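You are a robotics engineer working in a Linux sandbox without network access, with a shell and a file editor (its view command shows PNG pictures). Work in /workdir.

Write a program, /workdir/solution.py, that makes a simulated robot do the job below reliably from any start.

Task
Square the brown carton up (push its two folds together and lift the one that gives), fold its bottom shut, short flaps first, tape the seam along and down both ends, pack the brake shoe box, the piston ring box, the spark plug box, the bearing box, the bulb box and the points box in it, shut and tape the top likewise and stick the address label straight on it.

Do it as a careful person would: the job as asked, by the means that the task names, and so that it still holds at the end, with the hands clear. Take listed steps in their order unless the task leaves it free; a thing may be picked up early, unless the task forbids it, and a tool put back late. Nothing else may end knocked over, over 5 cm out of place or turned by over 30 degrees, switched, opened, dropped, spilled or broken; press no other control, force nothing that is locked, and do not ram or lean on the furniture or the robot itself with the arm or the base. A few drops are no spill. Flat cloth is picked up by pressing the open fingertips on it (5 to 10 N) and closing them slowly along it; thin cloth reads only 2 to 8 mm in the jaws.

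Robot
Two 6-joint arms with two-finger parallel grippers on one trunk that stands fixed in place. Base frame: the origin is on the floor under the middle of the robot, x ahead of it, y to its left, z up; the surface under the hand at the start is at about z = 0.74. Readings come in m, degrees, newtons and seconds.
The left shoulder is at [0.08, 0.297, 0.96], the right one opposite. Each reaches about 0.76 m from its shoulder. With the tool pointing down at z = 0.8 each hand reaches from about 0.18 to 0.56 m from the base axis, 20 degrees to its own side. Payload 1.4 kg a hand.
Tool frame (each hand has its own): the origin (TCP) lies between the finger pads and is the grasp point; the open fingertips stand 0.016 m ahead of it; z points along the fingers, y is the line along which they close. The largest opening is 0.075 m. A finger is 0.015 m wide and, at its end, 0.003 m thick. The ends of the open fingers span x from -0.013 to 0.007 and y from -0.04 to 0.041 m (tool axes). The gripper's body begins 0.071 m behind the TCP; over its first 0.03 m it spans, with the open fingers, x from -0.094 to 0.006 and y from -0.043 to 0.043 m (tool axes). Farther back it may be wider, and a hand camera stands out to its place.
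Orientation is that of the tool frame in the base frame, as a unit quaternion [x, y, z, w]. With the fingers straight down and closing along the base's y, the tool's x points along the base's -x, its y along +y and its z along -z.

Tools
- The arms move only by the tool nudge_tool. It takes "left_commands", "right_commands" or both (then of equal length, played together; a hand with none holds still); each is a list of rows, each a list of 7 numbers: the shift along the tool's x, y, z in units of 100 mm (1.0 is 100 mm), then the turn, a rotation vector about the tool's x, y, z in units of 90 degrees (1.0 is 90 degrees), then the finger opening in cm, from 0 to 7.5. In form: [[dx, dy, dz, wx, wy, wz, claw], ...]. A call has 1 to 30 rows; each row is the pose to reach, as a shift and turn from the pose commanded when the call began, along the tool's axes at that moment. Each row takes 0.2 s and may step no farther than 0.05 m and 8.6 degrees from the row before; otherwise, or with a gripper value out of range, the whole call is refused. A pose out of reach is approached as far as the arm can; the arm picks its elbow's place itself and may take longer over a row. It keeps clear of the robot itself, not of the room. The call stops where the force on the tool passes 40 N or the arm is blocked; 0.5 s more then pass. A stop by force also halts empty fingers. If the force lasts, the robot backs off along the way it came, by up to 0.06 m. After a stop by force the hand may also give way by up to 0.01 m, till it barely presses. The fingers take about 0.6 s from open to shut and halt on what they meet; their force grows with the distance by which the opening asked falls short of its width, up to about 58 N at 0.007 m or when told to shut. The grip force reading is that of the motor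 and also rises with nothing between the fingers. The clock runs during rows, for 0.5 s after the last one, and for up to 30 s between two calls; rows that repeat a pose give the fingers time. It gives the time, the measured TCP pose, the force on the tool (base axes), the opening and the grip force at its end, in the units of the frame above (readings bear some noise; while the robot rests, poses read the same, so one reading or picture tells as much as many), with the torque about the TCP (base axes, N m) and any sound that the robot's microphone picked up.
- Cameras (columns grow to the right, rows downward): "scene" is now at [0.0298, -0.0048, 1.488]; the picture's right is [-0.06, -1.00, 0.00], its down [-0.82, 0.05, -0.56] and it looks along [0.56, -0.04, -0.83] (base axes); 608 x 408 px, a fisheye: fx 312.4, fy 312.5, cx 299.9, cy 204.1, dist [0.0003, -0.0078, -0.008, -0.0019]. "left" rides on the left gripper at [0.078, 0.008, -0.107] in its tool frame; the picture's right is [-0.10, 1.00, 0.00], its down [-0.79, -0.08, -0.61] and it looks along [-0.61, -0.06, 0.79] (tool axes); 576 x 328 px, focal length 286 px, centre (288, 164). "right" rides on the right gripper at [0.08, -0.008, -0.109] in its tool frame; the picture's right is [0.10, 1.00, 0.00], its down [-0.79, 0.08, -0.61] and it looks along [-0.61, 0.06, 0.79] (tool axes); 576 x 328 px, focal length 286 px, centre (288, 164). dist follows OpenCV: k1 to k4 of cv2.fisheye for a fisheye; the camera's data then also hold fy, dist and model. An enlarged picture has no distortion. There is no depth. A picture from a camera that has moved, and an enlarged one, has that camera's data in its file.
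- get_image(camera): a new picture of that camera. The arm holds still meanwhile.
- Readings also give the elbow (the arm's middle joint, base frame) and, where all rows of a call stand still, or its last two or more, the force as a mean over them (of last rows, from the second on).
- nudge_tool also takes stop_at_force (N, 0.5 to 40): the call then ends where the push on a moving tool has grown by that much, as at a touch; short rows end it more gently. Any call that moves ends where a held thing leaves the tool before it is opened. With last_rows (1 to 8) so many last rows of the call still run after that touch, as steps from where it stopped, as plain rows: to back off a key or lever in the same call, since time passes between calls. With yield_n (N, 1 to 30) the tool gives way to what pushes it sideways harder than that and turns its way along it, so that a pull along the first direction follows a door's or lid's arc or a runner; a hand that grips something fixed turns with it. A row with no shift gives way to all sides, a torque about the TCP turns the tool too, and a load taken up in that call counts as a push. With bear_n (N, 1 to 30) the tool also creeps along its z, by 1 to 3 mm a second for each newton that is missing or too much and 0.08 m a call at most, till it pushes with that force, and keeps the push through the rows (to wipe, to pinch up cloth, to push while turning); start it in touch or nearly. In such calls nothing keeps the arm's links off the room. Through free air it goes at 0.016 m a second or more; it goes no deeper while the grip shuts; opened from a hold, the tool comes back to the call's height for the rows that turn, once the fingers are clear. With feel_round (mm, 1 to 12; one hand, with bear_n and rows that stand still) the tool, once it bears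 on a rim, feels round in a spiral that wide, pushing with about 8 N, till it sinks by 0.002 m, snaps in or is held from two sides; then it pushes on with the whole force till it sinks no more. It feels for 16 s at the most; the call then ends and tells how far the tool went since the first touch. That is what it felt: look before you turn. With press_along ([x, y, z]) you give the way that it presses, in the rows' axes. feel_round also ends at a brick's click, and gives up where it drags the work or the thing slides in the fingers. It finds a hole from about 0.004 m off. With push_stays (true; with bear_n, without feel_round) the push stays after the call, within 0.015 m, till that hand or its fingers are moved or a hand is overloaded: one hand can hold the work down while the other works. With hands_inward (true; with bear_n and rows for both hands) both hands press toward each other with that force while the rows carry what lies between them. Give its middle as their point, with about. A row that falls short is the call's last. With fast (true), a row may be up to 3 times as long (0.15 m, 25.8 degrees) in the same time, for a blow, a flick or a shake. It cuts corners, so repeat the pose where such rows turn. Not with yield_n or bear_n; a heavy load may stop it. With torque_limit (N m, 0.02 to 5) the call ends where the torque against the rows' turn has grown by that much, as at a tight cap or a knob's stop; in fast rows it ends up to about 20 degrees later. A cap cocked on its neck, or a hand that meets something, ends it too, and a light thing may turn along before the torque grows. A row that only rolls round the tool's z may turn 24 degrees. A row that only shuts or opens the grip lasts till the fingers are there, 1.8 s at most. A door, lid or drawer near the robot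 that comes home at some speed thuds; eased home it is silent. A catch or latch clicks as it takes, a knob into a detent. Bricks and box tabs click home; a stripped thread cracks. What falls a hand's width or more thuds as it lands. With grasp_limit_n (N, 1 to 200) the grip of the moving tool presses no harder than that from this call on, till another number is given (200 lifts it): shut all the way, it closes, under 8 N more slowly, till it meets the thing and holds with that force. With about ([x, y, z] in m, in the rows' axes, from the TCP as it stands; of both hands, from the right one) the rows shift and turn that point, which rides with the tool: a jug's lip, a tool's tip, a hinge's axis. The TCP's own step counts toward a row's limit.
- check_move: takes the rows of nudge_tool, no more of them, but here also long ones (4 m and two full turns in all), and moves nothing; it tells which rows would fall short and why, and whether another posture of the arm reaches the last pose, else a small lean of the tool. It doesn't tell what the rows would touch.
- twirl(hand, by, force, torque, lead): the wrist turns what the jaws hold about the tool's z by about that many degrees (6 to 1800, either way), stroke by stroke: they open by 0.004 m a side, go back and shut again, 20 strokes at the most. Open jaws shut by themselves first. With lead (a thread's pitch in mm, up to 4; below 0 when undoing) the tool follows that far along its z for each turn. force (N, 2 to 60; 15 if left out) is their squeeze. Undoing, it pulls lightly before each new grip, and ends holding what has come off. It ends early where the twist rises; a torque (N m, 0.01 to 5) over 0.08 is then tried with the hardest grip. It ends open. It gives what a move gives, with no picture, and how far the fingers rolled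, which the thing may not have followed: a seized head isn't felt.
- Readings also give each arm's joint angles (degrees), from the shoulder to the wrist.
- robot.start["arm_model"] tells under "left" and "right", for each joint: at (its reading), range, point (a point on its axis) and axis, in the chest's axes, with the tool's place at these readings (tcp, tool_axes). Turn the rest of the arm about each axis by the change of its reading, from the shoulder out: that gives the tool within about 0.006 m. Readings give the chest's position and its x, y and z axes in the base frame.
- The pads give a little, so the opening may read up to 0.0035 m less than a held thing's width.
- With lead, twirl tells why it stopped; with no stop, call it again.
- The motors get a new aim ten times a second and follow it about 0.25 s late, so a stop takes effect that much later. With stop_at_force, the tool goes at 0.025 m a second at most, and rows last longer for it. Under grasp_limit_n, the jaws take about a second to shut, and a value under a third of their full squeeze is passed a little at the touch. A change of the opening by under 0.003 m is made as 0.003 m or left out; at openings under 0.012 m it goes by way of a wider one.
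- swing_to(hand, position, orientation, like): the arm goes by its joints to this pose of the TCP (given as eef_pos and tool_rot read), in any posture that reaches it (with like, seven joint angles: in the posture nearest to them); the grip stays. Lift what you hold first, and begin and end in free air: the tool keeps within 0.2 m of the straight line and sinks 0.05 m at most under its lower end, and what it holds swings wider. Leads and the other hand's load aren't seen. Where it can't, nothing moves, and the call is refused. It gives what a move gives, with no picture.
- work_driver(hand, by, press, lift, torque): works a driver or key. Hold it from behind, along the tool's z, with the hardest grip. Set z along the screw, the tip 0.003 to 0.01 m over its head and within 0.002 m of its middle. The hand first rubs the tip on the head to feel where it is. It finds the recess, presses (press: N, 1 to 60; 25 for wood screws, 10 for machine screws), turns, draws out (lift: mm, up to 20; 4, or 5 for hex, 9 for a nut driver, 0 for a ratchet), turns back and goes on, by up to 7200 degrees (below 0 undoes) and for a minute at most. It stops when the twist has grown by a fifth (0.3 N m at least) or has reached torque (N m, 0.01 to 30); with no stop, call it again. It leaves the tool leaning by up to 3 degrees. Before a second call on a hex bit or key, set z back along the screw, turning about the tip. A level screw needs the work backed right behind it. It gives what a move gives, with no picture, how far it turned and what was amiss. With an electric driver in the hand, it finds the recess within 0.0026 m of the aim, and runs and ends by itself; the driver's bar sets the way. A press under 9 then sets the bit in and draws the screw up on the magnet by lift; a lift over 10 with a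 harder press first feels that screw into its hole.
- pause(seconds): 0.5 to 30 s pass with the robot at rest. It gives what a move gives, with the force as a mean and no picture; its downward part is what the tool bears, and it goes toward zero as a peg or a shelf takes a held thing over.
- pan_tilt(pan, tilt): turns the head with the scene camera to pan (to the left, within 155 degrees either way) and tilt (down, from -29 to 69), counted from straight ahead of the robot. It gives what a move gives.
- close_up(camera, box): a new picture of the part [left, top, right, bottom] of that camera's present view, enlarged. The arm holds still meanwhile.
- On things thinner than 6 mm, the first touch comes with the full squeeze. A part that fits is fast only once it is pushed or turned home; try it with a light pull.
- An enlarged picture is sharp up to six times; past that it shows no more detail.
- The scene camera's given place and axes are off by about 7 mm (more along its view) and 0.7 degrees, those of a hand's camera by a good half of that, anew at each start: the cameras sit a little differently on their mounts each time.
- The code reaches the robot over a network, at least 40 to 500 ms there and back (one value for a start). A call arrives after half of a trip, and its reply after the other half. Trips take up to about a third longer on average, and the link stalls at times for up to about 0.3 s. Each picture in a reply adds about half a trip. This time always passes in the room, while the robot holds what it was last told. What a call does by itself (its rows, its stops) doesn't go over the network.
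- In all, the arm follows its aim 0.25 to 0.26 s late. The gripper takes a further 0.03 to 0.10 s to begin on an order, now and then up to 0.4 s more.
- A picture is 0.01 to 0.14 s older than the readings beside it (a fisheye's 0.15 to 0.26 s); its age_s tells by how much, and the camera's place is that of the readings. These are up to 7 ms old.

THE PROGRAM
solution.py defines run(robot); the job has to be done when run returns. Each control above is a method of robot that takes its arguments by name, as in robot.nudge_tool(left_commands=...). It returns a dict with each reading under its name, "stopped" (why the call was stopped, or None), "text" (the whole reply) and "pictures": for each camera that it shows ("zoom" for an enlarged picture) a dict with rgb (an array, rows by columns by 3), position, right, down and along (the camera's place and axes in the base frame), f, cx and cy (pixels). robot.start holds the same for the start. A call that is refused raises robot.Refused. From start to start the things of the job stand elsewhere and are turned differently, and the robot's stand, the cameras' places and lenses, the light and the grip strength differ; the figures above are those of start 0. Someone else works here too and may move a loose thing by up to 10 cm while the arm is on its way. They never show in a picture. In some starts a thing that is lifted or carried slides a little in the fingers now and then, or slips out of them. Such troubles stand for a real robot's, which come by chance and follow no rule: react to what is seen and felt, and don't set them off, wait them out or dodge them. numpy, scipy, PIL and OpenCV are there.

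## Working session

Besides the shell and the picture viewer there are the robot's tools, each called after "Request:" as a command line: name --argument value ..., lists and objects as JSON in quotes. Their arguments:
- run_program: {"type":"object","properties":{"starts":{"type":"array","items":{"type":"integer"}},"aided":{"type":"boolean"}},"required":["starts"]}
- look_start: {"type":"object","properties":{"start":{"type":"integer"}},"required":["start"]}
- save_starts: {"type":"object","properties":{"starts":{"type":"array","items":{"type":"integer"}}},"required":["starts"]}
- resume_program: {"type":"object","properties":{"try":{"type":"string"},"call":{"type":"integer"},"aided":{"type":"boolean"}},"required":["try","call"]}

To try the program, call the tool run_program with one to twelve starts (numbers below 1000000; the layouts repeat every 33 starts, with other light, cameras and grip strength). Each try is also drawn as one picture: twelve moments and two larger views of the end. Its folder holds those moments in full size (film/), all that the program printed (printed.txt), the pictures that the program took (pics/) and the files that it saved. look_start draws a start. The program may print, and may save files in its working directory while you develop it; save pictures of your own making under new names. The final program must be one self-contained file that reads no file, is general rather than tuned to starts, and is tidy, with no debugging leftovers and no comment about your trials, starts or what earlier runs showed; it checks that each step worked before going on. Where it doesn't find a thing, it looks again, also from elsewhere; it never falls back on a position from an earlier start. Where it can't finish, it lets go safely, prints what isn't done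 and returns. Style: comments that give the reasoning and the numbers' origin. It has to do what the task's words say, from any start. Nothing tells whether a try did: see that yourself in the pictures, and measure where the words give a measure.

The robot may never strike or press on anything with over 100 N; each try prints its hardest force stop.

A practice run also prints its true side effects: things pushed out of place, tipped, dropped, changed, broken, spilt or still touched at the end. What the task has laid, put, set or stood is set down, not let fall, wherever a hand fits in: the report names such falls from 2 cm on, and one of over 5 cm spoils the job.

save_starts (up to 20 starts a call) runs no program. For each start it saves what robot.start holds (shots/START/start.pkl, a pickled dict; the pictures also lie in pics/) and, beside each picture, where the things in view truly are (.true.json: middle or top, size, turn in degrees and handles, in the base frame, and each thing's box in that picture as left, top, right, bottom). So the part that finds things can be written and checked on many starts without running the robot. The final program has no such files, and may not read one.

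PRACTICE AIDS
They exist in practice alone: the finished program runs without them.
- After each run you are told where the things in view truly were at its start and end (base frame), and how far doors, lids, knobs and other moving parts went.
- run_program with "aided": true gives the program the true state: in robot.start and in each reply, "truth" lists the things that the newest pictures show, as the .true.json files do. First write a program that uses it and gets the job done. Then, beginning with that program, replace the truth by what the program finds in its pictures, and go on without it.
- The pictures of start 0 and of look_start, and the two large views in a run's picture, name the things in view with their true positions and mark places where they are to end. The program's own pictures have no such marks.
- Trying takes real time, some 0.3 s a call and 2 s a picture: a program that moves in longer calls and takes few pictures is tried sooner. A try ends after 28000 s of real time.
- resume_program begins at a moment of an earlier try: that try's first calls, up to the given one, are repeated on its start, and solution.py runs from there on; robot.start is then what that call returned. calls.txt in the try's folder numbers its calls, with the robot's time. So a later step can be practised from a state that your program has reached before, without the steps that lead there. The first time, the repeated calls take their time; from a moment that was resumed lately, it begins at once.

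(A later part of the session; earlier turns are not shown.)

```bash
cd /workdir; cat src/h_carton.py
```

```text
# ----------------------------------------------------------------------------------------- carton

def between(start, end, t):
    """A carton part of the way to the place of another."""
    return replace(start, centre=lerp(start.centre, end.centre, t),
                   yaw=start.yaw + t * (end.yaw - start.yaw))


def both(bench, goal, stages):
    """Paths for both arms, from goal(side, *stage) for each stage; side is 1 for the left."""
    return {arm: [goal(arm.side, *stage) for stage in stages] for arm in bench.arms}


def drag_flat(bench, target):
    """Slide the flat carton under the fingertips of both hands."""
    start = bench.carton

    def goal(side, t, above, force=0):
        tube = between(start, target, t)
        return Goal(tube.at(0, 0.115 * side - 0.075, TABLE + 0.009 + above),
                    tube.axes @ rot(Y, -12) @ rot(X, -20 * side) @ DOWN, 0, -force * Z)

    bench.approach({arm: goal(arm.side, 0, 0.05) for arm in bench.arms})
    bench.rig.move(both(bench, goal, [(0, 0), (0, 0, 3.5), (0.5, 0, 3.5), (1, 0, 3.5)]), step=0.01)
    for arm in bench.arms:
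        arm.correct([X, Y], gain=1)  # the hands lag under the table's friction
    bench.rig.move(both(bench, goal, [(1, 0, 3.5)] * 3 + [(1, 0), (1, 0.06)]), step=0.015)
    bench.rest()
    bench.see_carton(between(start, target, 1), start)


def fold_hands(tube, angle, inward=0, down=0, gap=0.0, depth=None):
    """Both hands on the folds of a carton that has risen so far, pushing so.

    The left fingertips stand on the table at the left fold, until the wall above them leans out.
    The open right hand hooks the right fold: the outer pad lies against it, and the inner finger
    on the top wall. Or else the outer finger reaches only to a depth below the top.
    """
    away = np.interp(angle, (110, 135), (0, 1))
    foot = Goal(tube.at(0, LONG + gap + 0.1 * away, TABLE - 0.003 + 0.055 * away),
                tube.axes @ rot(Z, 20 * away) @ rot(X, -np.interp(angle, (45, 100), (42, 58))) @ DOWN,
                0, -inward * tube.axes[:, 1])
    lean = np.interp(angle, (40, 90), (15, 25))
    axes = tube.axes @ rot(Y, -np.interp(angle, (40, 120), (0, 18))) @ rot(X, lean) @ DOWN
    depth = WIDE * sin(lean) if depth is None else depth
    under = depth * min(sin(lean) / cos(lean), cos(angle) / sin(angle))
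    outer = tube.at(0, under - gap - LONG - FOLD * cos(angle),
                    TABLE + 2 * CARD + FOLD * sin(angle) - depth)
    return foot, Goal(outer + WIDE / 2 * axes[:, 1], axes, WIDE, tube.axes @ vec(0, inward, -down))


def push_folds(bench, stages, shift=0, **options):
    """Take the hands through stages of fold_hands, shifting the carton on the way."""
    tube = bench.carton
    tubes = [replace(tube, centre=tube.centre + t * shift) for t in np.linspace(0, 1, len(stages))]
    paths = zip(*(fold_hands(tube, *stage) for tube, stage in zip(tubes, stages)))
    bench.rig.move(dict(zip(bench.arms, map(list, paths))), **options)
    bench.carton = tubes[-1]


def start_fold(bench, height, force):
    """Open the flat carton to 38 degrees; False if it does not give. It is a straight strut that
    gives only to a push on the upper layer of the right fold, 9 to 12.5 mm above the table."""
    right = bench.right

    def span():
        return norm(bench.left.tip - (right.tip - WIDE / 2 * right.axes[:, 1]))

    push_folds(bench, [(2, 0, 0, 0.018, 0.025)], step=0.005, hold=2)  # feel for the table
    depth = 0.025 - (right.tip[2] - right.aim.tip[2]) - height
    for _ in range(6):  # the hand's height changes as it moves in, so it is trimmed there
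        push_folds(bench, [(2, 0, 0, 0.008, depth)], step=0.008, hold=1)
        push_folds(bench, [(2, 3, 0, -0.003, depth)], step=0.005, hold=2)
        if right.correct([Z]) < 0.0012:
            break
    if span() < 2 * LONG + FOLD - 0.02:  # the finger has slid over the fold
        return False
    push_folds(bench, [(2, force, 0, -0.002, depth)], hold=2)
    flat = span()
    # The push keeps to the line between the folds, which rises 0.4 times as steeply as the wall.
    stages = [(angle, push, push * 0.4 * sin(angle - 2), -0.002, depth)
              for angle, push in ((12, force), (25, force - 1), (38, 10))]
    push_folds(bench, stages, step=0.006, hold=1)
    if 0.005 < flat - span() < 0.04:  # about 15 mm if it has opened, none if it has only tipped
        return True
    push_folds(bench, stages[1::-1] + [(2, 3, 0, 0, depth)], step=0.01)
    return False


def lift_fold(bench, height, force):
    """Push the two folds together and lift the right one, on until the carton leans over as far
    as its creases go. They spring back by about 45 degrees; the longer they are held, the less."""
    rig, right, tube = bench.rig, bench.right, bench.carton
    flat = tube.rise < 8

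    def pushing(*angles):
        """Never aimed above the left fold, or the light carton would tip up."""
        marks = (10, 38, 55, 90, 110, 135)
        return [(angle, np.interp(angle, marks, (9, 9, 7, 3, 1.5, 0)),
                 np.interp(angle, marks, (2, 3.5, 4.5, 6, 6.5, 7))) for angle in angles]

    outside = (2, 0, 0, 0.012, 0.002) if flat else (tube.rise, 0, 0, 0.012)
    bench.approach({arm: goal.moved(0.05 * Z)
                    for arm, goal in zip(bench.arms, fold_hands(tube, *outside))})
    push_folds(bench, [outside], step=0.012)
    if gives := not flat or start_fold(bench, height, force):
        right.trim = np.zeros(3)
        # Risen, it needs less room; so it is moved to where the right arm can follow it.
        place = np.minimum(squaring_place(bench).centre, bench.spot + vec(1, 0.07, 0))
        push_folds(bench, pushing(*np.linspace(45 if flat else tube.rise, 110, 9)),
                   place - tube.centre, step=0.008, hold=1)
        gives = norm(right.tip - right.aim.tip) < 0.07
    if gives:
        for arm in bench.arms:  # only past upright does the push from above go the right way
            arm.correct([tube.axes[:, 1]], gain=1)
        push_folds(bench, pushing(110, 110, 110, 118, 126, 135), step=0.008)
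        rig.pause(5 if tube.rise < 70 else 15)
        stages = ((135, 0), (120, 0.005), (100, 0.015), (75, 0.025), (75, 0.06))
        rig.move({right: [fold_hands(bench.carton, angle, gap=gap)[1].moved(gap * Z)
                          for angle, gap in stages]}, step=0.012)
        # Its foot slides out to the right while it leans over.
        bench.carton = replace(tube, centre=bench.carton.centre - 0.07 * Y, rise=88)
    else:
        rig.move({arm: Goal(arm.tip + 0.05 * Z, arm.aim.axes) for arm in bench.arms}, step=0.012)
    bench.rest()
    bench.see_carton(bench.carton, tube)


def square(bench):
    bench.see_carton()
    for height, force in ((0.0105, 13), (0.012, 15), (0.009, 15), (0.011, 18), (0.013, 18)):
        for _ in range(3):
            if bench.carton.rise < 14 and shifted(bench.carton, squaring_place(bench), 0.015, 6):
                drag_flat(bench, squaring_place(bench))
        if bench.carton.rise < 84:
            lift_fold(bench, height, force)
    if bench.carton.rise < 84:
        raise Trouble("the carton is not square")


def pinches(bench, arm, start, end, wall, aside):
    """How easily, and with what tool axes, a hand can push on a wall all along the way."""
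    towards, tilt, roll = grid(range(-60, 61, 15), range(35, 80, 10), range(-180, 180, 20))
    ease = np.full(len(tilt), np.inf)
    for t in (0, 0.5, 1):
        carton = between(start, end, t)
        point, normal = on_wall(carton, wall, aside)
        # The hand turns by half as much as the carton.
        axes = tilted(bearing(-normal) + towards + (0.5 - t) * (end.yaw - start.yaw) / 2, tilt, roll)
        things = bench.things(bench.carton) + carton.blocks()
        alive = ease > 0
        ease[alive] = np.minimum(ease[alive], bench.ease(arm, point + 0.007 * normal, axes[alive],
                                                         things, 0))
        if t == 0:
            first = axes
    # Fingers that point at the wall hold by their tips; their backs are slippery.
    merit = np.minimum(ease, 1.2) + 0.7 * cos(towards) * sin(tilt) - 0.0005 * abs(roll)
    return ease[merit.argmax()], first[merit.argmax()]


def on_wall(carton, wall, aside=0.0):
    """Where fingertips touch a wall, so far anticlockwise of its middle, and its outer normal."""
    normal = carton.axes @ SIDES[wall]
    height = TABLE + SHORT if isinstance(carton, Tube) else carton.top - 0.035
    point = carton.centre + normal * ((LONG if wall % 2 else SHORT) + 0.005) + height * Z
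    return point + aside * np.cross(Z, normal), normal


def plan_stroke(bench, target, aside):
    """The next part of the way to a place that both hands can follow: where the carton gets to,
    and for each side the wall to push on and the tool axes to begin with."""
    start = bench.carton
    strokes = int(abs(target.yaw - start.yaw) / 40) + 1
    walls = (LEFT_SIDE, RIGHT_SIDE) if isinstance(start, Tube) else range(4)
    best, plan = 0.3, None
    for share, wall in product(np.array([1, 0.6, 0.3]) / strokes, walls):
        if on_wall(start, wall)[1][1] > 0 and best < 0.9:
            end, sides = between(start, target, share), {1: wall, -1: (wall + 2) % 4}
            found = {arm.side: pinches(bench, arm, start, end, sides[arm.side], aside[wall % 2])
                     for arm in bench.arms}
            if (ease := min(found[1][0], found[-1][0])) > best:
                best, plan = ease, (end, {side: (sides[side], found[side][1]) for side in sides})
    if not plan:
        raise Trouble("the carton stands where the hands can't take it")
    return plan


def limp(carton):
    """Until a flap is folded in, only the friction in its creases keeps the carton square."""
    return isinstance(carton, Carton) and carton.inverted and carton.flaps[1::2].max() < 40


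def slide_stroke(bench, target, twist):
    """Move the carton towards a place, pinched between the fingertips of both hands. They push
    off the walls' middles by twist, in the sense that opens the carton."""
    rig, start = bench.rig, bench.carton
    turn = wrap(target.yaw - start.yaw, 180)
    # Packed, it takes 0.25 N m to turn, more than the fingertips' friction gives. So they then
    # push 5 cm off the middles, as a couple.
    packed = 1 - len(bench.boxes()) / len(BOXES)
    couple = packed > 0.5 and abs(turn) > 5
    aside = [0.05 * np.sign(turn)] * 2 if couple else [-twist, twist]  # on long and short walls
    force = 2 if couple else 3.5 if limp(start) else 5 + 3 * packed
    end, hands = plan_stroke(bench, replace(target, yaw=start.yaw + turn), aside)

    def goal(side, t, gap, force=0):
        wall, axes = hands[side]
        point, normal = on_wall(between(start, end, t), wall, aside[wall % 2])
        return Goal(point + gap * normal, rot(Z, t * (end.yaw - start.yaw) / 2) @ axes, 0,
                    -force * normal)

    bench.approach({arm: goal(arm.side, 0, 0.025) for arm in bench.arms})
    rig.move(both(bench, goal, [(0, 0)] + [(t, 0, force) for t in np.linspace(0, 1, 5)]),
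             step=0.008, turn=2, hold=1)
    for arm in bench.arms:  # make up for the lag in the ways in which the carton gives
        normal = on_wall(end, hands[arm.side][0])[1]
        arm.correct([np.cross(Z, normal), Z] + [normal] * int(couple), gain=0.6)
    rig.move(both(bench, goal, [(1, 0, force)] * 3 + [(1, 0), (1, 0.03)]), step=0.012)
    bench.carton = end
    bench.rest()


def slide(bench, target):
    """Slide and turn the carton to a place. A pinch shears a limp one, by about a degree for each
    millimetre of twist beyond 7 mm; that serves to true it up."""
    neutral = 0.007
    for count in range(10):
        carton = bench.see_carton()
        skew = carton.skew if limp(carton) and abs(carton.skew) > 3.5 + 0.5 * count else 0
        if not skew and not shifted(carton, target, 0.016, 5):
            return
        neutral -= 0.0006 * skew * (count > 0)
        slide_stroke(bench, target, limp(carton) * (neutral - 0.007 * np.sign(skew)))
    raise Trouble("the carton does not go to its place")


def middle(carton):
    """The point halfway between the middles of the two short walls."""
    if isinstance(carton, Tube):
        return carton.at(0, -SHORT * cos(carton.rise), TABLE + SHORT + CARD / 2)
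    return carton.at(0, 0, -WALL / 2)


def check_turned(bench, result):
    start, bench.carton = bench.carton, result
    bench.rest()
    if type(bench.see_carton(result, start)) is not type(result):
        raise Trouble("the carton has not turned over")


def tip_up(bench, result):
    """Stand the open carton on its far end. Pinched, it would fold up; so one hand takes it by the
    uppermost flap. The fingers can't get there level: they hook the flap, tip the carton on its
    far edge until the flap lies in line with them, and only then shut and lift it."""
    rig, start, dip = bench.rig, bench.see_carton(), 35
    half = vec(WALL / 2 + FLAP, 0, SHORT + CARD / 2)

    def goal(arm, swing, along, angle, lift=0.0, jaws=None):
        tipped, t = min(angle, dip), max(0, (angle - dip) / (90 - dip))
        axes = rot(Z, lerp(start.yaw, result.yaw, t)) @ rot(Y, angle)
        on_edge = middle(start) * FLAT + start.axes[:, 0] * (half @ (1 - cos(tipped), 0, sin(tipped)))
        centre = lerp(on_edge, result.centre, t) + Z * (TABLE + lift + half @ (sin(angle), 0, cos(angle)))
        hand = rot(Y, dip - tipped) @ rot(Z, -arm.side * swing) @ frame(X, arm.side * Z)
        return Goal(centre + axes @ vec(0.03 - half[0], along, SHORT), axes @ hand, jaws)

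    def ease(hold):
        path = [goal(*hold, angle, 0.02 * (angle > 0)) for angle in (0, dip, 55, 72, 90)]
        tips, axes = vec(*(pose.tip for pose in path)), vec(*(pose.axes for pose in path))
        sides = [Block(start.at(0, side * LONG, TABLE + SHORT), start.axes, half) for side in (-1, 1)]
        return min(slack(hold[0].inverse(tips, axes)).min() / 8,
                   bench.ease(hold[0], tips[:1], axes[:1], sides, 0.04)[0])

    hold = max(product(bench.arms, range(30, 61, 5), (-0.04, -0.02, 0, 0.02)), key=ease)
    arm, hooked = hold[0], goal(*hold, 0, jaws=0.04)
    bench.approach({arm: hooked.moved(0.02 * Z - 0.05 * X)})
    for _ in range(2):
        rig.move({arm: hooked}, step=0.008, hold=1)
        arm.correct()
    rig.move({arm: [goal(*hold, t * dip, jaws=lerp(0.04, 0.014, t)) for t in np.linspace(0, 1, 6)]},
             step=0.008, hold=1)
    arm.correct()
    rig.grip(arm, 0, 30)
    rig.move({arm: [goal(*hold, angle, 0.02) for angle in np.linspace(dip, 90, 7)]},
             step=0.008, turn=3.5, hold=1)
    rig.settle(arm)
    rig.move({arm: goal(*hold, 90, 0.002)}, step=0.005, hold=1)
    rig.grip(arm, 0.03)
    rig.move({arm: goal(*hold, 90, 0.07)}, step=0.012)
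    check_turned(bench, result)


def tumble(bench, result):
    """Lift the carton, once its bottom is taped, between the fingertips of both hands, turn it a
    quarter turn away from the robot and set it down. The hands turn by only 50 degrees; as they
    hold it 3 cm before its middle, its weight does the rest."""
    rig, start = bench.rig, bench.see_carton()
    heights = vec(middle(start)[2], middle(result)[2]) - TABLE

    def goal(side, t, gap, force=0, lift=0.0):
        axes = rot(Z, lerp(start.yaw, result.yaw, t))
        height = TABLE + lift + heights @ vec(cos(90 * t), sin(90 * t))  # of its lowest edge: lift
        centre = lerp(middle(start), middle(result), t) * FLAT + height * Z
        tip = centre + axes @ rot(Y, 90 * t) @ vec(-0.03, side * (LONG + gap), 0.002)
        hand = rot(Y, 50 * t - 45) @ rot(X, -48 * side) @ DOWN @ rot(Z, -20 * side)
        return Goal(tip, axes @ hand, 0, axes @ vec(0, -side * force, force / 10))

    bench.approach({arm: goal(arm.side, 0, 0.03) for arm in bench.arms})
    rig.move(both(bench, goal, [(0, 0.012)]), step=0.008)
    rig.settle(*bench.arms, within=0.002)
    rig.move(both(bench, goal, [(0, 0.003), (0, 0.003, 4.5)]), step=0.008, hold=2)
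    rig.move(both(bench, goal, [(t, 0.003, 4.5, 0.02) for t in np.linspace(0, 1, 10)]),
             step=0.008, turn=3.5, hold=1)
    for arm in bench.arms:
        arm.correct([X, Z])
    rig.move(both(bench, goal, [(1, 0.003, 4.5, -0.004)]), step=0.006, hold=2)
    rig.move(both(bench, goal, [(1, 0.003), (1, 0.045, 0, 0.01)]), step=0.012)
    check_turned(bench, result)


def stand_on_top(bench):
    """From lying to standing on the edges of its top flaps."""
    if isinstance(bench.see_carton(), Tube):
        square(bench)
        place = replace(bench.carton, centre=bench.spot + vec(0.015, 0.01, 0), yaw=0)
        if shifted(bench.carton, place, 0.14, 20) or abs(bench.carton.centre - place.centre)[0] > 0.05:
            slide(bench, place)
            square(bench)
        tip_up(bench, Carton(bench.spot, SHORT_FLAPS_YAW, inverted=True))


def lay_down(bench):
    carton = bench.see_carton()
    if isinstance(carton, Carton):
        slide(bench, replace(carton, centre=bench.spot + 0.02 * X, yaw=0))
        tumble(bench, Tube(bench.spot + 0.02 * X, 0, 90, taped=True))


def stand_upright(bench):
    if isinstance(bench.see_carton(), Tube):
        tumble(bench, packing_place(bench))


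# ------------------------------------------------------------------------------------------ flaps

# Each hand has to come at its flap from outside; these yaws of the carton leave both the reach.
SHORT_FLAPS_YAW, LONG_FLAPS_YAW = 10, 66


def on_flap(carton, side, angle, radius, axes, force=0):
    """Shut fingers on the outer face of a flap, that far from its hinge, pressing on it."""
    hinge, flap = carton.flap(side, angle)
    return Goal(hinge + flap @ vec(CARD, 0, radius), axes, 0, -force * flap[:, 0])


def fold_short_flaps(bench):
    """Both at once, so that the pushes cancel. Held at 154 degrees, they spring back to level."""
    slide(bench, replace(bench.carton, centre=bench.spot, yaw=SHORT_FLAPS_YAW))
    rig, carton = bench.rig, bench.carton

    def goal(side, angle, force=0, away=0):
        # The fingers point straight at the flap: if they slid along it, the carton would fold up
        # between them. The hands come upright, and keep to the near side, to dip between the
        # long flaps.
        lean = np.interp(angle, (15, 60, 100, 150), (72, 36, 18, 2))
        tilt = np.interp(angle, (0, 100), (10, 8) if side > 0 else (20, 14))
        axes = carton.axes @ rot(Y, -tilt) @ rot(X, -side * lean) @ DOWN
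        pose = on_flap(carton, LEFT_SIDE if side > 0 else RIGHT_SIDE, angle, 0.058, axes, force)
        return pose.moved(carton.axes @ vec(-0.018, 0.06 * side * away, 0.04 * away))

    bench.approach({arm: goal(arm.side, -25) for arm in bench.arms})
    rig.move(both(bench, goal, [(-5,)] + [(a, 5) for a in np.linspace(5, 154, 10)]), step=0.012)
    rig.pause(4)
    rig.move(both(bench, goal, [(a,) for a in np.linspace(150, 45, 6)] + [(45, 0, 1)]))
    bench.carton = replace(carton, flaps=vec(0, 90, 0, 90))
    bench.rest()
    if bench.see_carton(bench.carton, carton).flaps[1::2].min() < 55:
        raise Trouble("a short flap has not stayed down")


def break_long_flaps(bench):
    """Start the stiff creases of the long flaps with open jaws: one finger bears on the wall at
    the hinge while the other levers the flap over. The two hands push against each other."""
    rig, carton = bench.rig, bench.carton

    def goal(side, angle, out, above, force=0):
        normal = carton.axes[:, 0] * side
        across = Z * cos(angle) - normal * sin(angle)  # from the lower finger to the upper one
        pointing = -Z * sin(angle) - normal * cos(angle)
        # The hands come in askew, and the left one upside down, to stay within their joints.
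        swing, roll = (34, -5) if side > 0 else (15, 1)
        across = rot(pointing, roll) @ across
        lower = carton.at(side * (SHORT + 0.003 + out), 0, above)
        return Goal(lower + 0.039 * across, frame(rot(across, swing) @ pointing, -side * across),
                    WIDE, -force * normal)

    bench.approach({arm: goal(arm.side, 38, 0.075, 0) for arm in bench.arms})
    for stage in ((38, 0.052, -0.004), (38, 0.04, -0.004, 4), (38, 0.02, -0.004, 7),
                  (38, 0, -0.004, 10), (52, 0, -0.015, 7), (62, 0, -0.015, 6)):
        rig.move(both(bench, goal, [stage]), step=0.008, turn=3)
        for arm in bench.arms:
            arm.correct([Z])
    rig.pause(2.5)
    rig.move(both(bench, goal, [(52, 0, -0.015), (40, 0.01, 0), (38, 0.075, 0.02)]), step=0.015, turn=4)
    bench.carton = replace(carton, flaps=vec(35, 90, 35, 90))


def press_long_flaps(bench):
    """Press both long flaps level for a while; they then rest about half shut."""
    rig, carton = bench.rig, bench.carton

    def goal(side, angle, force=0, away=0):
        first, last = ((-76, 52, -117), (-75, 49, -92)) if side > 0 else ((83, 44, 124), (86, 47, 86))
        axes = rot(Z, carton.yaw - LONG_FLAPS_YAW) @ tilted(*lerp(first, last, angle / 90))
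        pose = on_flap(carton, FAR_SIDE if side > 0 else NEAR_SIDE, angle, 0.05, axes, force)
        return pose.moved(away * (side * carton.axes[:, 0] + 0.4 * Z))

    bench.approach({arm: goal(arm.side, 15, 0, 0.03) for arm in bench.arms})
    rig.move(both(bench, goal, [(a, np.interp(a, (20, 50, 90), (0, 4, 7)))
                                for a in np.linspace(20, 90, 7)]), step=0.012)
    rig.pause(3.5)
    rig.move(both(bench, goal, [(80,), (60,), (40,), (40, 0, 0.07)]))
    bench.carton = replace(carton, flaps=vec(45, 90, 45, 90))


def fold_long_flaps(bench):
    slide(bench, replace(bench.carton, centre=bench.spot, yaw=LONG_FLAPS_YAW))
    if bench.carton.flaps[::2].min() < 22:
        break_long_flaps(bench)
        bench.rest()
        if bench.see_carton().flaps[::2].min() < 15:
            raise Trouble("a long flap has not given way")
    press_long_flaps(bench)
    bench.rest()
    # The open hand that is to hold them down spans flaps that are shut by 32 degrees or more.
    if bench.see_carton().flaps[::2].min() < 35:
        raise Trouble("a long flap has sprung back")
```

```bash
cd /workdir; cat src/d_things.py; ls runs 2>/dev/null | tail -3; ls; df -h . | tail -1
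```

```text
# ----------------------------------------------------------------------------------------- things

# The carton, measured between its fold lines: half its length, half its width, its walls' height
# and its flaps' length. Its own x runs across it and its y along the seam.
LONG, SHORT, WALL, FLAP = 0.1115, 0.0765, 0.101, 0.075
CARD = 0.004  # thickness: by so much the short flaps are hinged below the long ones
FOLD = 2 * SHORT - CARD  # from crease to crease of a short wall
SIDES = np.array([X, Y, -X, -Y])  # far, left, near, right while the carton's yaw is 0
FAR_SIDE, LEFT_SIDE, NEAR_SIDE, RIGHT_SIDE = range(4)

BOXES = {  # colour; length, width and height
    "brake shoe box": ("blue", vec(0.11, 0.052, 0.036)),
    "bulb box": ("grey", vec(0.07, 0.04, 0.038)),
    "spark plug box": ("yellow", vec(0.09, 0.026, 0.026)),
    "points box": ("orange", vec(0.055, 0.038, 0.024)),
    "bearing box": ("green", vec(0.054, 0.054, 0.022)),
    "piston ring box": ("red", vec(0.056, 0.056, 0.018)),
}
GUN, LABEL = "tape gun", "label"
LABEL_HALF, LABEL_HEIGHT = vec(0.057, 0.038, 0), 0.815  # its x points from the free end inwards


@dataclass
class Tube:
    """The carton lying on a long wall. At a rise of 0 degrees it is flat, at 90 it is square."""

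    centre: np.ndarray  # of the wall that it lies on, at z = 0
    yaw: float
    rise: float
    taped: bool = False  # its far end is shut
    scales = (0.006, 0.006, 4, 8)

    @property
    def axes(self):
        return rot(Z, self.yaw)

    def at(self, across, along, z):
        return self.centre + self.axes @ vec(across, along, z)

    def numbers(self):
        return np.r_[self.centre[:2], self.yaw, self.rise]

    def having(self, p):
        return replace(self, centre=vec(p[0], p[1], 0), yaw=p[2], rise=np.clip(p[3], 0, 150))

    def parts(self):
        layers = ((0, TABLE), (-FOLD * cos(self.rise), TABLE + 2 * CARD + FOLD * sin(self.rise)))
        ends = (-WALL / 2 - FLAP, WALL / 2 + (CARD if self.taped else FLAP))
        return [self.centre + vec(*((x, y + shift, z) for x in ends for y in (-LONG, LONG)
                                    for shift, z in layers)) @ self.axes.T]

    def blocks(self):
        local = self.parts()[0] @ self.axes
        return [Block(self.axes @ local.mean(0), self.axes, np.ptp(local, axis=0) / 2)]


@dataclass
class Carton:
    """The carton standing: inverted, on the edges of its top flaps, or upright on its bottom."""

    centre: np.ndarray  # at z = 0
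    yaw: float
    inverted: bool
    flaps: np.ndarray = field(default_factory=lambda: np.zeros(4))  # by side: 0 open, 90 shut
    skew: float = 0.0  # degrees out of square
    taped: bool = False  # its upper end is shut for good
    scales = (0.006, 0.006, 4, 3, 20, 20, 20, 20)

    @property
    def axes(self):
        return rot(Z, self.yaw)

    @property
    def top(self):
        """The height of the long flaps' hinges."""
        return TABLE + WALL + (FLAP + 0.001 if self.inverted else 0.002)

    def at(self, across, along, above):
        return self.centre + self.axes @ vec(across, along, self.top + above)

    def numbers(self):
        return np.r_[self.centre[:2], self.yaw, self.skew, self.flaps]

    def having(self, p):
        return replace(self, centre=vec(p[0], p[1], 0), yaw=p[2], skew=p[3],
                       flaps=self.flaps if self.taped else np.clip(p[4:], -60, 90))

    def flap(self, side, angle):
        """The middle of a flap's hinge, and as axes its outer normal, hinge and way to its edge."""
        out = self.axes @ SIDES[side]
        along = np.cross(Z, out)
        hinge = self.at(*SIDES[side, :2] * (SHORT, LONG), -CARD * (side % 2))
        return hinge, rot(along, -angle) @ np.column_stack([out, along, Z])

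    def blocks(self):
        height = (self.top - TABLE) / 2
        blocks = [Block(self.at(0, 0, -height), self.axes, vec(SHORT, LONG, height))]
        for side, angle in enumerate(self.flaps):
            hinge, axes = self.flap(side, angle)
            half = vec(CARD / 4, (SHORT if side % 2 else LONG) - 0.002, FLAP / 2)
            blocks.append(Block(hinge + axes[:, 2] * FLAP / 2, axes, half))
        return blocks

    def parts(self):
        shear = np.outer(self.axes[:, 0], self.axes[:, 1]) * sin(self.skew)
        corners = [block.corners() for block in self.blocks()]
        return [points + (points - self.centre) @ shear for points in corners]


@dataclass
class Gun:
    """The tape gun. Its x runs from the handle to the roller and its z along the roll's axle."""

    origin: np.ndarray
    axes: np.ndarray
    HEIGHT = TABLE + 0.029  # of the origin while it lies on its side
    WEIGHT, CENTRE = 4.3, vec(0.04, 0, 0)  # from the joint torques while it is held
    ROLL, ROLL_RADIUS = vec(0.036, 0.01, 0), 0.055
    ROLLER, ROLLER_RADIUS = vec(0.1415, -0.05, 0), 0.012
    HANDLE = 0.025  # its width
    GRIP = vec(-0.05, -0.016, 0)  # on the handle, as near the roll as the fingers can go
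    SPHERES = vec(*[(x, -0.016, 0, 0.016) for x in np.linspace(-0.14, -0.04, 6)],
                  *[(*(vec(0.036, 0.01, 0) + 0.029 * heading(a)), 0.028) for a in range(0, 360, 45)],
                  *[(0.1415, -0.05, z, 0.012) for z in (-0.016, 0, 0.016)],
                  *[(0.11, -0.025, z, 0.017) for z in (-0.011, 0.011)])

    @property
    def centre(self):
        return self.at(self.CENTRE)

    def at(self, point):
        return self.origin + self.axes @ point

    def blocks(self):
        return [Block(self.at(centre), self.axes, vec(*half)) for centre, half in (
            ((-0.0875, -0.016, 0), (0.066, 0.0125, 0.012)), (self.ROLL, (0.05, 0.05, 0.027)),
            ((0.12, -0.035, 0), (0.033, 0.028, 0.027)))]

    def parts(self):
        """What shows red or orange: the handle and the roll."""
        rim = self.ROLL + self.ROLL_RADIUS * rot(Z, np.arange(0, 360, 15))[:, :, 0]
        roll = np.vstack([rim + 0.025 * Z, rim - 0.025 * Z])
        return [self.blocks()[0].corners(), self.origin + roll @ self.axes.T]

    def band(self):
        """The tape, 0.048 wide, on its way from the roll round the roller."""
        rim = self.ROLLER + self.ROLLER_RADIUS * rot(Z, np.arange(0, 360, 45))[:, :, 0]
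        edge = np.vstack([rim, self.ROLL + self.ROLL_RADIUS * X])
        return self.origin + np.vstack([edge + 0.024 * Z, edge - 0.024 * Z]) @ self.axes.T

    def points(self):
        return placed(self.SPHERES, self.origin, self.axes)


def lying(point, yaw, half):
    """A block that lies on the table."""
    return Block(vec(point[0], point[1], TABLE + half[2]), rot(Z, yaw), half)


def yaw_of(thing):
    return bearing(thing.axes[:, 0])


def shifted(before, now, distance=0.012, angle=6, period=180):
    """Whether a thing has left its place by more than two sightings of it differ."""
    return (norm((now.centre - before.centre)[:2]) > distance
            or abs(wrap(yaw_of(now) - yaw_of(before), period)) > angle)


def wall_at(y):
    return Block(vec(0.5, y - 0.2, 1), np.eye(3), vec(1, 0.2, 1))


def feeder_of(label):
    """The feeder under the label: 0.12 square, with the label's near end overhanging by 0.024."""
    return lying(label.centre + 0.026 * label.axes[:, 0], yaw_of(label), vec(0.059, 0.06, 0.0375))


093_start40
093_start43
093_start45
dev
old
pics
runs
shots
solution.py
src
start0
v
/dev/vda        252G  2.6G   79G   4% /
```

```bash
cd /workdir; grep -n "=====\|PRINT" runs/093_start43/log.txt | cut -c1-220 | head -40; cat dev/l | head -30
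```

```text
1:  0    0.0 ===== 0 looking over the table real 0
43: 65   98.7 ===== 1 making room real 83
121:141  252.4 ===== 2 squaring the carton real 193
160:181  356.8 ===== 3 standing it on its top real 297
183:205  403.9 ===== 4 folding the short bottom flaps real 345
191:214  430.9 PRINT a short flap has not stayed down; trying again
193:217  435.8 ===== 4 folding the short bottom flaps real 376
238:267  557.1 ===== 5 folding the long bottom flaps real 478
242:269  566.3 PRINT a pose was out of reach; trying again
247:272  570.3 PRINT a pose was out of reach; trying again
251:274  572.7 PRINT a pose was out of reach; trying again
255:276  575.1 PRINT Stopped: a pose was out of reach. Not done: folding the long bottom flaps, taping the bottom, laying the carton down, standing it upright, packing the boxes, folding the short top flaps, folding the 
#!/bin/bash
# l RUN [FROMCALL [TOCALL]]: compact log
d=$(ls -d /workdir/runs/$1*|head -1); awk -v a=${2:-0} -v b=${3:-99999} '$1>=a && $1<=b' $d/log.txt | sed 's/(the readings are from.*//; s/ rw=.*//; s/ [flrb]bf=[0-9]*//g; s/ o0\.[0-9]//g; s/  */ /g; s/\[ /[/g; s/ \]/]/g' | if [ -z "$T" ]; then sed 's/| T.*//'; else cat; fi | cut -c1-${W:-170}
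```

```bash
cd /workdir; grep -n "=====\|PRINT" runs/093_start37/log.txt | cut -c1-220 | head -40; cat dev/mk.py | head -60; ls dev
```

```text
1:  0    0.0 ===== 0 looking over the table real 0
43: 65   88.5 ===== 1 making room real 78
69: 91  126.5 ===== 2 squaring the carton real 110
129:155  284.2 ===== 3 standing it on its top real 243
136:161  292.9 PRINT the carton has moved; trying again
138:164  301.3 ===== 3 standing it on its top real 257
158:184  340.7 ===== 4 folding the short bottom flaps real 301
166:193  366.0 PRINT a short flap has not stayed down; trying again
168:196  372.9 ===== 4 folding the short bottom flaps real 333
247:284  601.5 PRINT the carton does not go to its place; trying again
249:287  605.0 ===== 4 folding the short bottom flaps real 547
273:314  672.4 PRINT a short flap has not stayed down; trying again
275:317  676.8 ===== 4 folding the short bottom flaps real 606
305:351  762.9 ===== 5 folding the long bottom flaps real 672
327:392  839.7 PRINT the carton is not to be seen; trying again
330:396  850.1 ===== 5 folding the long bottom flaps real 756
334:408  863.9 PRINT the carton is not to be seen; trying again
336:411  867.5 ===== 5 folding the long bottom flaps real 779
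340:423  881.4 PRINT the carton is not to be seen; trying again
342:426  885.1 ===== 5 folding the long bottom flaps real 802
346:438  899.6 PRINT Stopped: the carton is not to be seen. Not done: folding the long bottom flaps, taping the bottom, laying the carton down, standing it upright, packing the boxes, folding the short top flaps, folding
"""mk.py [last|+n] [run:first ...]: build solution.py with the wrapper; 'final' builds it plain"""
import os,sys,glob,pickle,zlib,base64
src=''.join(open(f).read() for f in sorted(glob.glob('/workdir/src/[a-w]_*.py'))); a=sys.argv[1:]
if a[:1]!=['final']:
    last=a[0] if a else '99'; sts={}
    for x in a[1:]:
        run,first=x.split(':'); first=int(first); d=sorted(glob.glob(f'/workdir/runs/{run}*'))[0]
        ck=pickle.load(open(f'{d}/ck{first:02d}.pkl','rb'))
        t=[float(l.split()[1]) for l in open(d+'/log.txt') if f'===== {first} ' in l][0]
        sts[t]=(first,first+int(last) if last[0]=='+' else int(last),base64.b64encode(zlib.compress(pickle.dumps(ck))).decode()); print(os.path.basename(d),'resume at call',ck[0])
    if os.environ.get('X'): src+=open(os.environ['X']).read()
    src+=f'\nTRACE={os.environ.get("TRACE","").split()}\nFIRST,LAST,TRIES,STATES=0,{int(last)},{os.environ.get("TR",0)},{sts!r}\n'+open('/workdir/dev/wrap.py').read()
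open('/workdir/solution.py','w').write(src); compile(src,'s','exec')
base.py
boxes.py
crop.py
dry.py
e1.py
e2.py
e3.py
e4.py
e5.py
e6.py
e7.py
ed.py
f1.py
f2.py
g1.py
g2.py
g3.py
g4.py
g5.py
g6.py
g7.py
geo.py
gun0.py
h1.py
h2.py
h3.py
k1.py
k2.py
k3.py
k4.py
k5.py
k6.py
kin.py
l
last.py
last_.py
lay.py
lg.sh
lib0.py
lib1.py
look.py
mk.py
mk.sh
mont.py
ov.py
plan.py
q.py
redo.py
rep.py
s_.py
stands.json
t1.py
t10.py
t11.py
t12.py
t13.py
t14.py
t15.py
t16.py
t17.py
t18.py
t19.py
t2.py
t20.py
t21.py
t22.py
t23.py
t24.py
t25.py
t26.py
t27.py
t28.py
t29.py
t3.py
t4.py
t5.py
t6.py
t7.py
t8.py
t9.py
tp.py
tu
v1.py
vis.py
wrap.py
x1.py
x2.py
x3.py
xt.py
```

```bash
cd /workdir; awk '$1>=196 && $1<=222' runs/093_start43/log.txt | sed 's/(the readings are from.*//; s/  */ /g' | cut -c1-330; ls runs/093_start43 | grep "^o2[01]"
```

```text
196 389.3 r [0.488 0.046 0.981] e[2 2 0] r1 o2.8 | T[0.412 0.041 0.87 ] y10 t87 rw=86
197 390.5 r [0.488 0.045 0.982] e[2 2 1] r1 o2.8 | T[0.412 0.041 0.87 ] y10 t87 rw=86
198 391.7 r [0.488 0.044 0.981] e[3 1 0] r1 o2.8 | T[0.412 0.041 0.87 ] y10 t87 rw=85
199 392.9 r [0.487 0.043 0.978] e[ 2 0 -3] r0 o2.8 | T[0.41 0.04 0.87] y10 t88 rw=85
200 394.1 r [0.486 0.043 0.977] e[ 1 0 -4] r0 o2.8 | T[0.408 0.039 0.87 ] y10 t89 rw=85
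201 395.9 r [0.485 0.044 0.97 ] e[0 1 7] r1 o2.8 | T[0.408 0.038 0.868] y10 t90 rw=87
202 397.9 r [0.484 0.044 0.966] e[-2 0 3] r1 o29.7 | T[0.408 0.037 0.866] y10 t90 rw=87
203 399.9 r [0.482 0.041 1.036] e[-4 -2 5] r1 o29.7 | T[0.408 0.037 0.866] y10 t90 rw=87
205 403.9 carton Carton [ 0.41 0.031 10. -3. 1.25 1.25 0. 0. ] T[0.408 0.037 0.866] y10 t90 rw=87
205 403.9 ===== 4 folding the short bottom flaps real 345
205 403.9 > fold_short_flaps
206 403.9 carton Carton [ 0.41 0.031 9.75 -2.812 1.25 0. 0. 0. ] T[0.408 0.037 0.866] y10 t90 rw=87
208 412.1 l [0.369 0.166 0.964] e[0 0 0] r1 o0.0 r [ 0.417 -0.111 0.964] e[ 1 -1 0] r1 o0.0 | T[0.408 0.037 0.866] y10 t90 rw=87
209 412.1 carton Carton [ 0.41 0.031 9.75 -3.188 1.25 0. 0. 0. ] T[0.408 0.037 0.866] y10 t90 rw=87
210 418.5 l [0.391 0.101 0.935] e[13 -8 72] r9 F5 o0.0 r [ 0.444 -0.062 0.899] e[38 -9 37] r10 F5 o0.0 | T[0.448 0.076 0.864] y29 t90 bbf=-5 fbf=-34 lbf=59 rbf=18 rtf=-3 rw=66
212 427.5 l [0.367 0.157 0.989] e[-3 -2 -8] r1 o0.0 r [ 0.412 -0.103 0.987] e[ -3 1 -10] r1 o0.0 | T[0.425 0.075 0.866] y27 t90 fbf=-17 lbf=35 rbf=7 rtf=-4 rw=73
214 430.9 carton Carton [ 0.428 0.047 26.25 -17.438 -3.75 7.5 -10. 10. ] T[0.425 0.075 0.866] y27 t90 fbf=-17 lbf=35 rbf=7 rtf=-4 rw=73
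214 430.9 PRINT a short flap has not stayed down; trying again
215 433.4 l [0.477 0.413 1.134] e[ 0 -1 0] r0 o0.0 r [ 0.498 -0.299 1.117] e[0 0 0] r0 o0.0 | T[0.425 0.075 0.866] y27 t90 fbf=-17 lbf=35 rbf=7 rtf=-4 rw=73
217 435.8 ===== 4 folding the short bottom flaps real 376
217 435.8 > fold_short_flaps
218 435.8 carton Carton [ 0.428 0.048 26.5 -17.625 -3.75 7.5 -10. 10. ] T[0.425 0.075 0.866] y27 t90 fbf=-17 lbf=35 rbf=7 rtf=-4 rw=73
218 435.8 > slide_stroke
220 443.5 l [0.35 0.168 0.88 ] e[-2 0 -2] r0 o0.0 r [ 0.507 -0.073 0.884] e[3 0 2] r1 o0.0 | T[0.425 0.075 0.866] y27 t90 fbf=-17 lbf=35 rbf=7 rw=73
221 444.7 l [0.35 0.167 0.88 ] e[-2 -1 -2] r0 o0.0 r [ 0.505 -0.073 0.881] e[ 1 0 -1] r1 o0.0 | T[0.425 0.075 0.866] y27 t90 fbf=-17 lbf=35 rbf=7 rw=73
222 445.9 l [0.351 0.167 0.881] e[-1 -1 -1] r0 o0.0 r [ 0.504 -0.073 0.88 ] e[ 0 0 -2] r1 o0.0 | T[0.425 0.075 0.866] y27 t90 fbf=-17 lbf=35 rbf=7 rw=73
o205_carton.jpg
o206_carton.jpg
o209_carton.jpg
o214_carton.jpg
o218_carton.jpg
```

```bash
cd /workdir; awk '$1>=180 && $1<=198' runs/093_start37/log.txt | sed 's/(the readings are from.*//; s/  */ /g' | cut -c1-330; cat dev/wrap.py
```

```text
180 332.0 l [0.537 0.002 0.966] e[ 2 -2 3] r1 o3.0 | T[0.452 0.041 0.868] y10 t90 rw=87
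181 334.3 l [0.537 0.002 0.966] e[ 2 -2 3] r1 o30.1 | T[0.451 0.044 0.866] y11 t90 rw=87
182 336.2 l [0.534 0.002 1.031] e[-1 -2 0] r1 o30.1 | T[0.451 0.044 0.866] y11 t90 rw=87
184 340.7 carton Carton [ 0.452 0.035 11.75 -3. -6.25 -3.75 0. -3.75 ] T[0.451 0.044 0.866] y11 t90 rw=87
184 340.7 ===== 4 folding the short bottom flaps real 301
184 340.7 > fold_short_flaps
185 340.7 carton Carton [ 0.452 0.035 12. -3.188 -6.25 -3.75 0. -3.75 ] T[0.451 0.044 0.866] y11 t90 rw=87
187 347.9 l [0.406 0.169 0.965] e[1 1 1] r1 o0.0 r [ 0.464 -0.106 0.965] e[ 0 -1 1] r1 o0.0 | T[0.451 0.044 0.866] y11 t90 rw=87
188 347.9 carton Carton [ 0.452 0.035 12. -3.375 -6.25 -3.75 0. -3.75 ] T[0.451 0.044 0.866] y11 t90 rw=87
189 353.8 l [0.438 0.109 0.929] e[20 -3 67] r9 F5 o0.0 r [ 0.454 -0.105 0.889] e[ 2 -55 27] r8 F5 o0.0 | T[0.498 0.088 0.862] y31 t90 fbf=-52 lbf=59 rw=64
191 362.7 l [0.405 0.159 0.986] e[ -2 -3 -10] r1 o0.0 r [ 0.46 -0.097 0.993] e[-2 2 -4] r1 o0.0 | T[0.496 0.054 0.873] y32 t93 fbf=-26 lbf=33 rw=72
193 366.0 carton Carton [ 0.502 0.021 38.75 -18.562 -12.5 2.5 -17.5 -3.75 ] T[0.497 0.048 0.866] y37 t90 fbf=-26 lbf=33 rw=72
193 366.0 PRINT a short flap has not stayed down; trying again
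194 370.7 l [0.477 0.41 1.133] e[ 0 0 -1] r0 o0.0 r [ 0.498 -0.298 1.135] e[0 1 0] r0 o0.0 | T[0.497 0.048 0.866] y37 t90 fbf=-26 lbf=33 rw=72
196 372.9 ===== 4 folding the short bottom flaps real 333
196 372.9 > fold_short_flaps
197 372.9 carton Carton [ 0.502 0.021 38.5 -18.938 -12.5 3.75 -17.5 -3.75 ] T[0.497 0.048 0.866] y37 t90 fbf=-26 lbf=33 rw=72
197 372.9 > slide_stroke


# ================================================================ development wrapper
import pickle, base64, zlib, time, traceback
np.set_printoptions(precision=3, suppress=True, linewidth=220)
class D: trace = False; n = 0; t = 0; truth = {}; fresh = {}; log = open('log.txt', 'w', buffering=1); views = []; rec = open('eyes.pkl', 'wb'); bench = None; last = None
def note(*a): print('%3d %6.1f' % (D.n, D.t), *a, file=D.log)
def freeze(o):
    if isinstance(o, Arm) and freeze.deep: return ('@arm', o.name)
    if type(o).__name__ in ('Goal', 'Load', 'Block', 'Tube', 'Carton', 'Gun'): return ('@', type(o).__name__, freeze(vars(o)))
    if isinstance(o, dict): return {k: freeze(v) for k, v in o.items()}
    if isinstance(o, (list, tuple)): return [freeze(v) for v in o]
    return o
freeze.deep = True
def thaw(o):
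    if isinstance(o, tuple) and o[0] == '@': return globals()[o[1]](**thaw(o[2]))
    if isinstance(o, dict): return {k: thaw(v) for k, v in o.items()}
    if isinstance(o, list): return [thaw(v) for v in o]
    return o
def parts_of(b): return {'bench': b, 'eyes': b.eyes, 'left': b.left, 'right': b.right}
def snapshot(b): return {k: freeze({n: v for n, v in vars(o).items() if n not in ('rig', 'eyes', 'left', 'right', 'arms', 'head')}) for k, o in parts_of(b).items()}
class Proxy:
    def __init__(s, r): s.r = r; s.start = r.start; s.Refused = r.Refused
    def __getattr__(s, name):
        def call(**k):
            rep = getattr(s.r, name)(**k)
            if name == 'check_move': return rep
            D.n += 1; D.t = rep.get('t', D.t); D.last = rep
            D.fresh = {t['name']: t for t in rep.get('truth') or []}; D.truth.update(D.fresh)
            x = [l for l in rep['text'].split('\n') if l.startswith(('heard', 'stopped')) or 'reach' in l]
            if rep['stopped'] or x: note('   !', rep['stopped'] or '', *[l[:150] for l in x])
            return rep
        return call
def true_carton():
    T = D.truth; t = T.get('brown carton')
    if not t: return ''
    o = 'T%s y%d t%d' % (np.array(t['centre']), wrap(t['yaw'] + 90 - 45, 180) + 45, t['tilt'])
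    if t['tilt'] > 80:
        y = t['yaw'] + 90; c = vec(*t['centre']) + heading(y) * SHORT; o = 'T%s y%d t%d' % (c, wrap(y - 45, 180) + 45, t['tilt'])
    return o + ' ' + ' '.join(''.join(w[0] for w in n.split()[2:]) + '=%.0f' % v['now'] for n, v in sorted(T.items()) if n.startswith('brown carton') and 'now' in v and abs(v['now']) > 3 and (n.endswith('flap') or 'right' in n))
def true_roller(rig):
    T = D.truth; g = D.fresh.get('red tape gun')
    if not (g and rig.right.load and rig.right.load.name == GUN): return ''
    if 'brown carton' not in T: return ''
    a = vec(*T['brown carton']['centre']); u = heading(T['brown carton']['yaw'])
    if 'brown carton back wall' in D.fresh and 'brown carton' in D.fresh: D.across = vec(*T['brown carton back wall']['centre']) - a
    b = a + getattr(D, 'across', 0)
    if u[0] > 0: u = -u
    mid = (a + b) / 2 + Z * WALL / 2; c = vec(*g['centre']); v = vec(*g['handles'][0]) - c
    lean = np.degrees(np.arctan2(v @ u, v[2]) - np.arctan2(0.016, 0.094))
    along = (c - mid) @ u + 0.05 * cos(lean) - 0.1415 * sin(lean); up = (c - mid)[2] - 0.05 * sin(lean) - 0.1415 * cos(lean)
    if not hasattr(D, 'mid0') or D.mid0 is None: D.mid0 = mid
    return 'ROLLER %.0f,%.0f/%.0f m%.0f' % (along * 1e3, up * 1e3, lean, (mid - D.mid0) @ u * 1e3)
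def overlay(v, parts, name):
    im = cv2.resize(v.picture['rgb'], v.shape[::-1], interpolation=cv2.INTER_AREA)[..., ::-1].copy()
    im[v.hidden] = im[v.hidden] // 2 + np.uint8([60, 0, 0])
    for p in parts: cv2.drawContours(im, cv2.findContours(v.draw([p]), 0, 1)[0], -1, (0, 255, 0))
    cv2.imwrite('o%03d_%s.jpg' % (D.n, name), im)
def watch(cls, name, after):
    f = getattr(cls, name)
    def g(s, *a, **k):
        D.views = []; r = f(s, *a, **k)
        try:
            after(s, r, *a)
            pickle.dump(dict(n=D.n, name=name, args=freeze(a), result=freeze(r) if name != 'fingertip' else None, views=[v[:2] for v in D.views], state=snapshot(D.bench), truth=dict(D.truth)), D.rec); D.rec.flush()
        except Exception: note(traceback.format_exc())
        return r
    setattr(cls, name, g)
_view = Eyes.view
def view(s, *a, **k):
    v = _view(s, *a, **k); D.views.append((int(v.picture['rgb'].sum()), np.packbits(v.hidden), v)); return v
Eyes.view = view
def a_carton(s, r, g, *a):
    note('carton', r and '%s %s' % (type(r).__name__, r.numbers().round(3)), true_carton()); overlay(D.views[-1][2], (r or g[0]).parts(), 'carton')
def err(r, n, turn=0, period=180):
    t = D.truth.get(n)
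    if not r or not t: return r and (r.centre, round(yaw_of(r)))
    c = r.origin if isinstance(r, Gun) else r.centre
    return '%s y%.0f err %s %.0f%s' % (c, yaw_of(r), ((c - t['centre']) * 1e3).round(), wrap(yaw_of(r) - t['yaw'] - turn, period), ' tilt %d' % t['tilt'] if t['tilt'] else '')
def a_box(s, r, n, g, c): note(n, err(r, n, 0, 90)); (r or overlay(D.views[-1][2], g.parts(), 'box'))
def a_gun(s, r, *a): note('gun', err(r, 'red tape gun', 0, 360)); overlay(D.views[-1][2], r.parts() if r else [], 'gun')
def a_label(s, r, *a): note('label', err(r, 'address label', 90)); overlay(D.views[-1][2], r.parts() if r else [], 'label')
def world(arm, g): return Gun(arm.tip + arm.axes @ g.origin, arm.axes @ g.axes)
def a_held(s, r, arm, h):
    t = D.fresh.get('red tape gun'); w = world(arm, r or h)
    c = D.bench.carton; e = ''
    if t:
        o = vec(*t['centre']); v = (vec(*t['handles'][0]) - o) @ c.axes; lean = np.degrees(np.arctan2(v[1], v[2]) - np.arctan2(0.016, 0.094))
        true = o + c.axes @ vec(-v[0] * 1.5, 0.05 * cos(lean) - 0.1415 * sin(lean), -0.05 * sin(lean) - 0.1415 * cos(lean))
        e = '%s %.0f %.0f' % (((w.at(Gun.ROLLER) - true) @ c.axes * 1e3).round(), lean, np.degrees(v[0] / 0.095))
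    note('held gun', bool(r), ((w.at(Gun.ROLLER) - world(arm, h).at(Gun.ROLLER)) @ c.axes * 1e3).round(), e)
    overlay(D.views[-1][2], [w.band()], 'held')
watch(Eyes, 'carton', a_carton); watch(Eyes, 'box', a_box); watch(Eyes, 'gun', a_gun); watch(Eyes, 'label', a_label); watch(Eyes, 'held_gun', a_held)
watch(Eyes, 'fingertip', lambda s, r, arm: note('tip', arm.name, arm.tip, r and ((r[1] - r[0].project(arm.tip)) / r[0].scale(arm.tip) * 1e3).round(1)))
_move = Rig.move
def move(s, paths, *a, **k):
    first = next(iter(paths.values()))
    if D.trace and isinstance(first, list):
        for i in range(len(first)): move(s, {arm: p[i] for arm, p in paths.items()}, *a, **{**k, 'hold': k.get('hold', 0) * (i == len(first) - 1)})
        return
    try: _move(s, paths, *a, **k)
    finally:
        note('    ', *['%s %s e%s r%.0f%s o%.1f' % (arm.name[0], arm.contact(), ((arm.contact() - arm.contact(arm.aim)) * 1e3).round().astype(int), norm(turn_between(arm.axes, arm.aim.axes)), ' F%.0f' % norm(arm.aim.push) if arm.aim.push.any() else '', arm.opening * 1e3) for arm in paths], '| ' + true_carton() if 'brown carton' in D.fresh else '')
        if D.trace:
            f = D.last; s.read(s.robot.get_image(camera='scene')); note('          ', true_roller(s), true_carton(), 'f', *[f.get(a.name + '_wrist_force') for a in paths], *['%s=%s' % (n[13:15], v['centre']) for n, v in sorted(D.fresh.items()) if n.endswith(('left wall', 'right wall'))])
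Rig.move = move
_print = print
def print(*a, **k):
    if 'file' not in k: note('PRINT', *a)
    _print(*a, **k)
def traced(name):
    f = globals()[name]
    def g(*a, **k):
        D.mid0 = None; note('>', name, *[x for x in a[1:] if isinstance(x, (str, bool))]); D.trace, was = name in TRACE, D.trace
        try: return f(*a, **k)
        finally: D.trace = was
    globals()[name] = g
for _n in 'calibrate shift_box carry_box turn_box take_box pack_box drag_flat fold_short_flaps lift_fold lay_label slide_stroke start_fold tumble tip_up break_long_flaps press_long_flaps take_gun move_gun lay_tape take_label'.split(): traced(_n)
if TRIES:
    _att=Bench.attempt
    Bench.attempt=lambda s,a,*x,**k:_att(s,a,*x,tries=TRIES)
def staged(k, what, step):
    def g(b):
        if k < FIRST: return
        pickle.dump((D.n, snapshot(b)), open('ck%02d.pkl' % k, 'ab'))
        if k >= LAST: raise SystemExit
        note('=====', k, what, 'real %.0f' % (time.time() - T0))
        if k == 1: note('mount', b.eyes.mount * [1e3, 1e3, 1e3, 1, 1, 1], [(a.offsets, a.shift * 1e3) for a in b.arms], b.eyes.edge, b.eyes.wall, b.spot, [(f.centre[:2], f.half[:2]) for f in b.fixtures[1:]])
        return globals().get(step.__name__, step)(b)
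    return what, g
T0 = time.time(); STEPS = tuple(staged(k, *s) for k, s in enumerate(STEPS))
_init = Bench.__init__
def init(s, robot):
    _init(s, robot); D.bench = s
    if STATES:
        global FIRST, LAST
        FIRST, LAST, STATE = STATES[min(STATES, key=lambda t: abs(t - robot.start['t']))]; D.t = robot.start['t']
        D.n, st = pickle.loads(zlib.decompress(base64.b64decode(STATE)))
        for k, o in parts_of(s).items(): vars(o).update(thaw(st[k]))
        s.eyes.pan = None; s.eyes.turn(0)
Bench.__init__ = init
_run = run
def run(robot):
    try: _run(Proxy(robot))
    except SystemExit: pass
    finally:
        with suppress(Exception):
            for n, t in sorted(D.truth.items()): note('TRUE', n, *[t.get(k) for k in ('centre', 'yaw', 'tilt', 'now') if k in t])
        note('END real %.0f' % (time.time() - T0)); _print('calls', D.n, 't', D.t, 'real %.0f' % (time.time() - T0))
```

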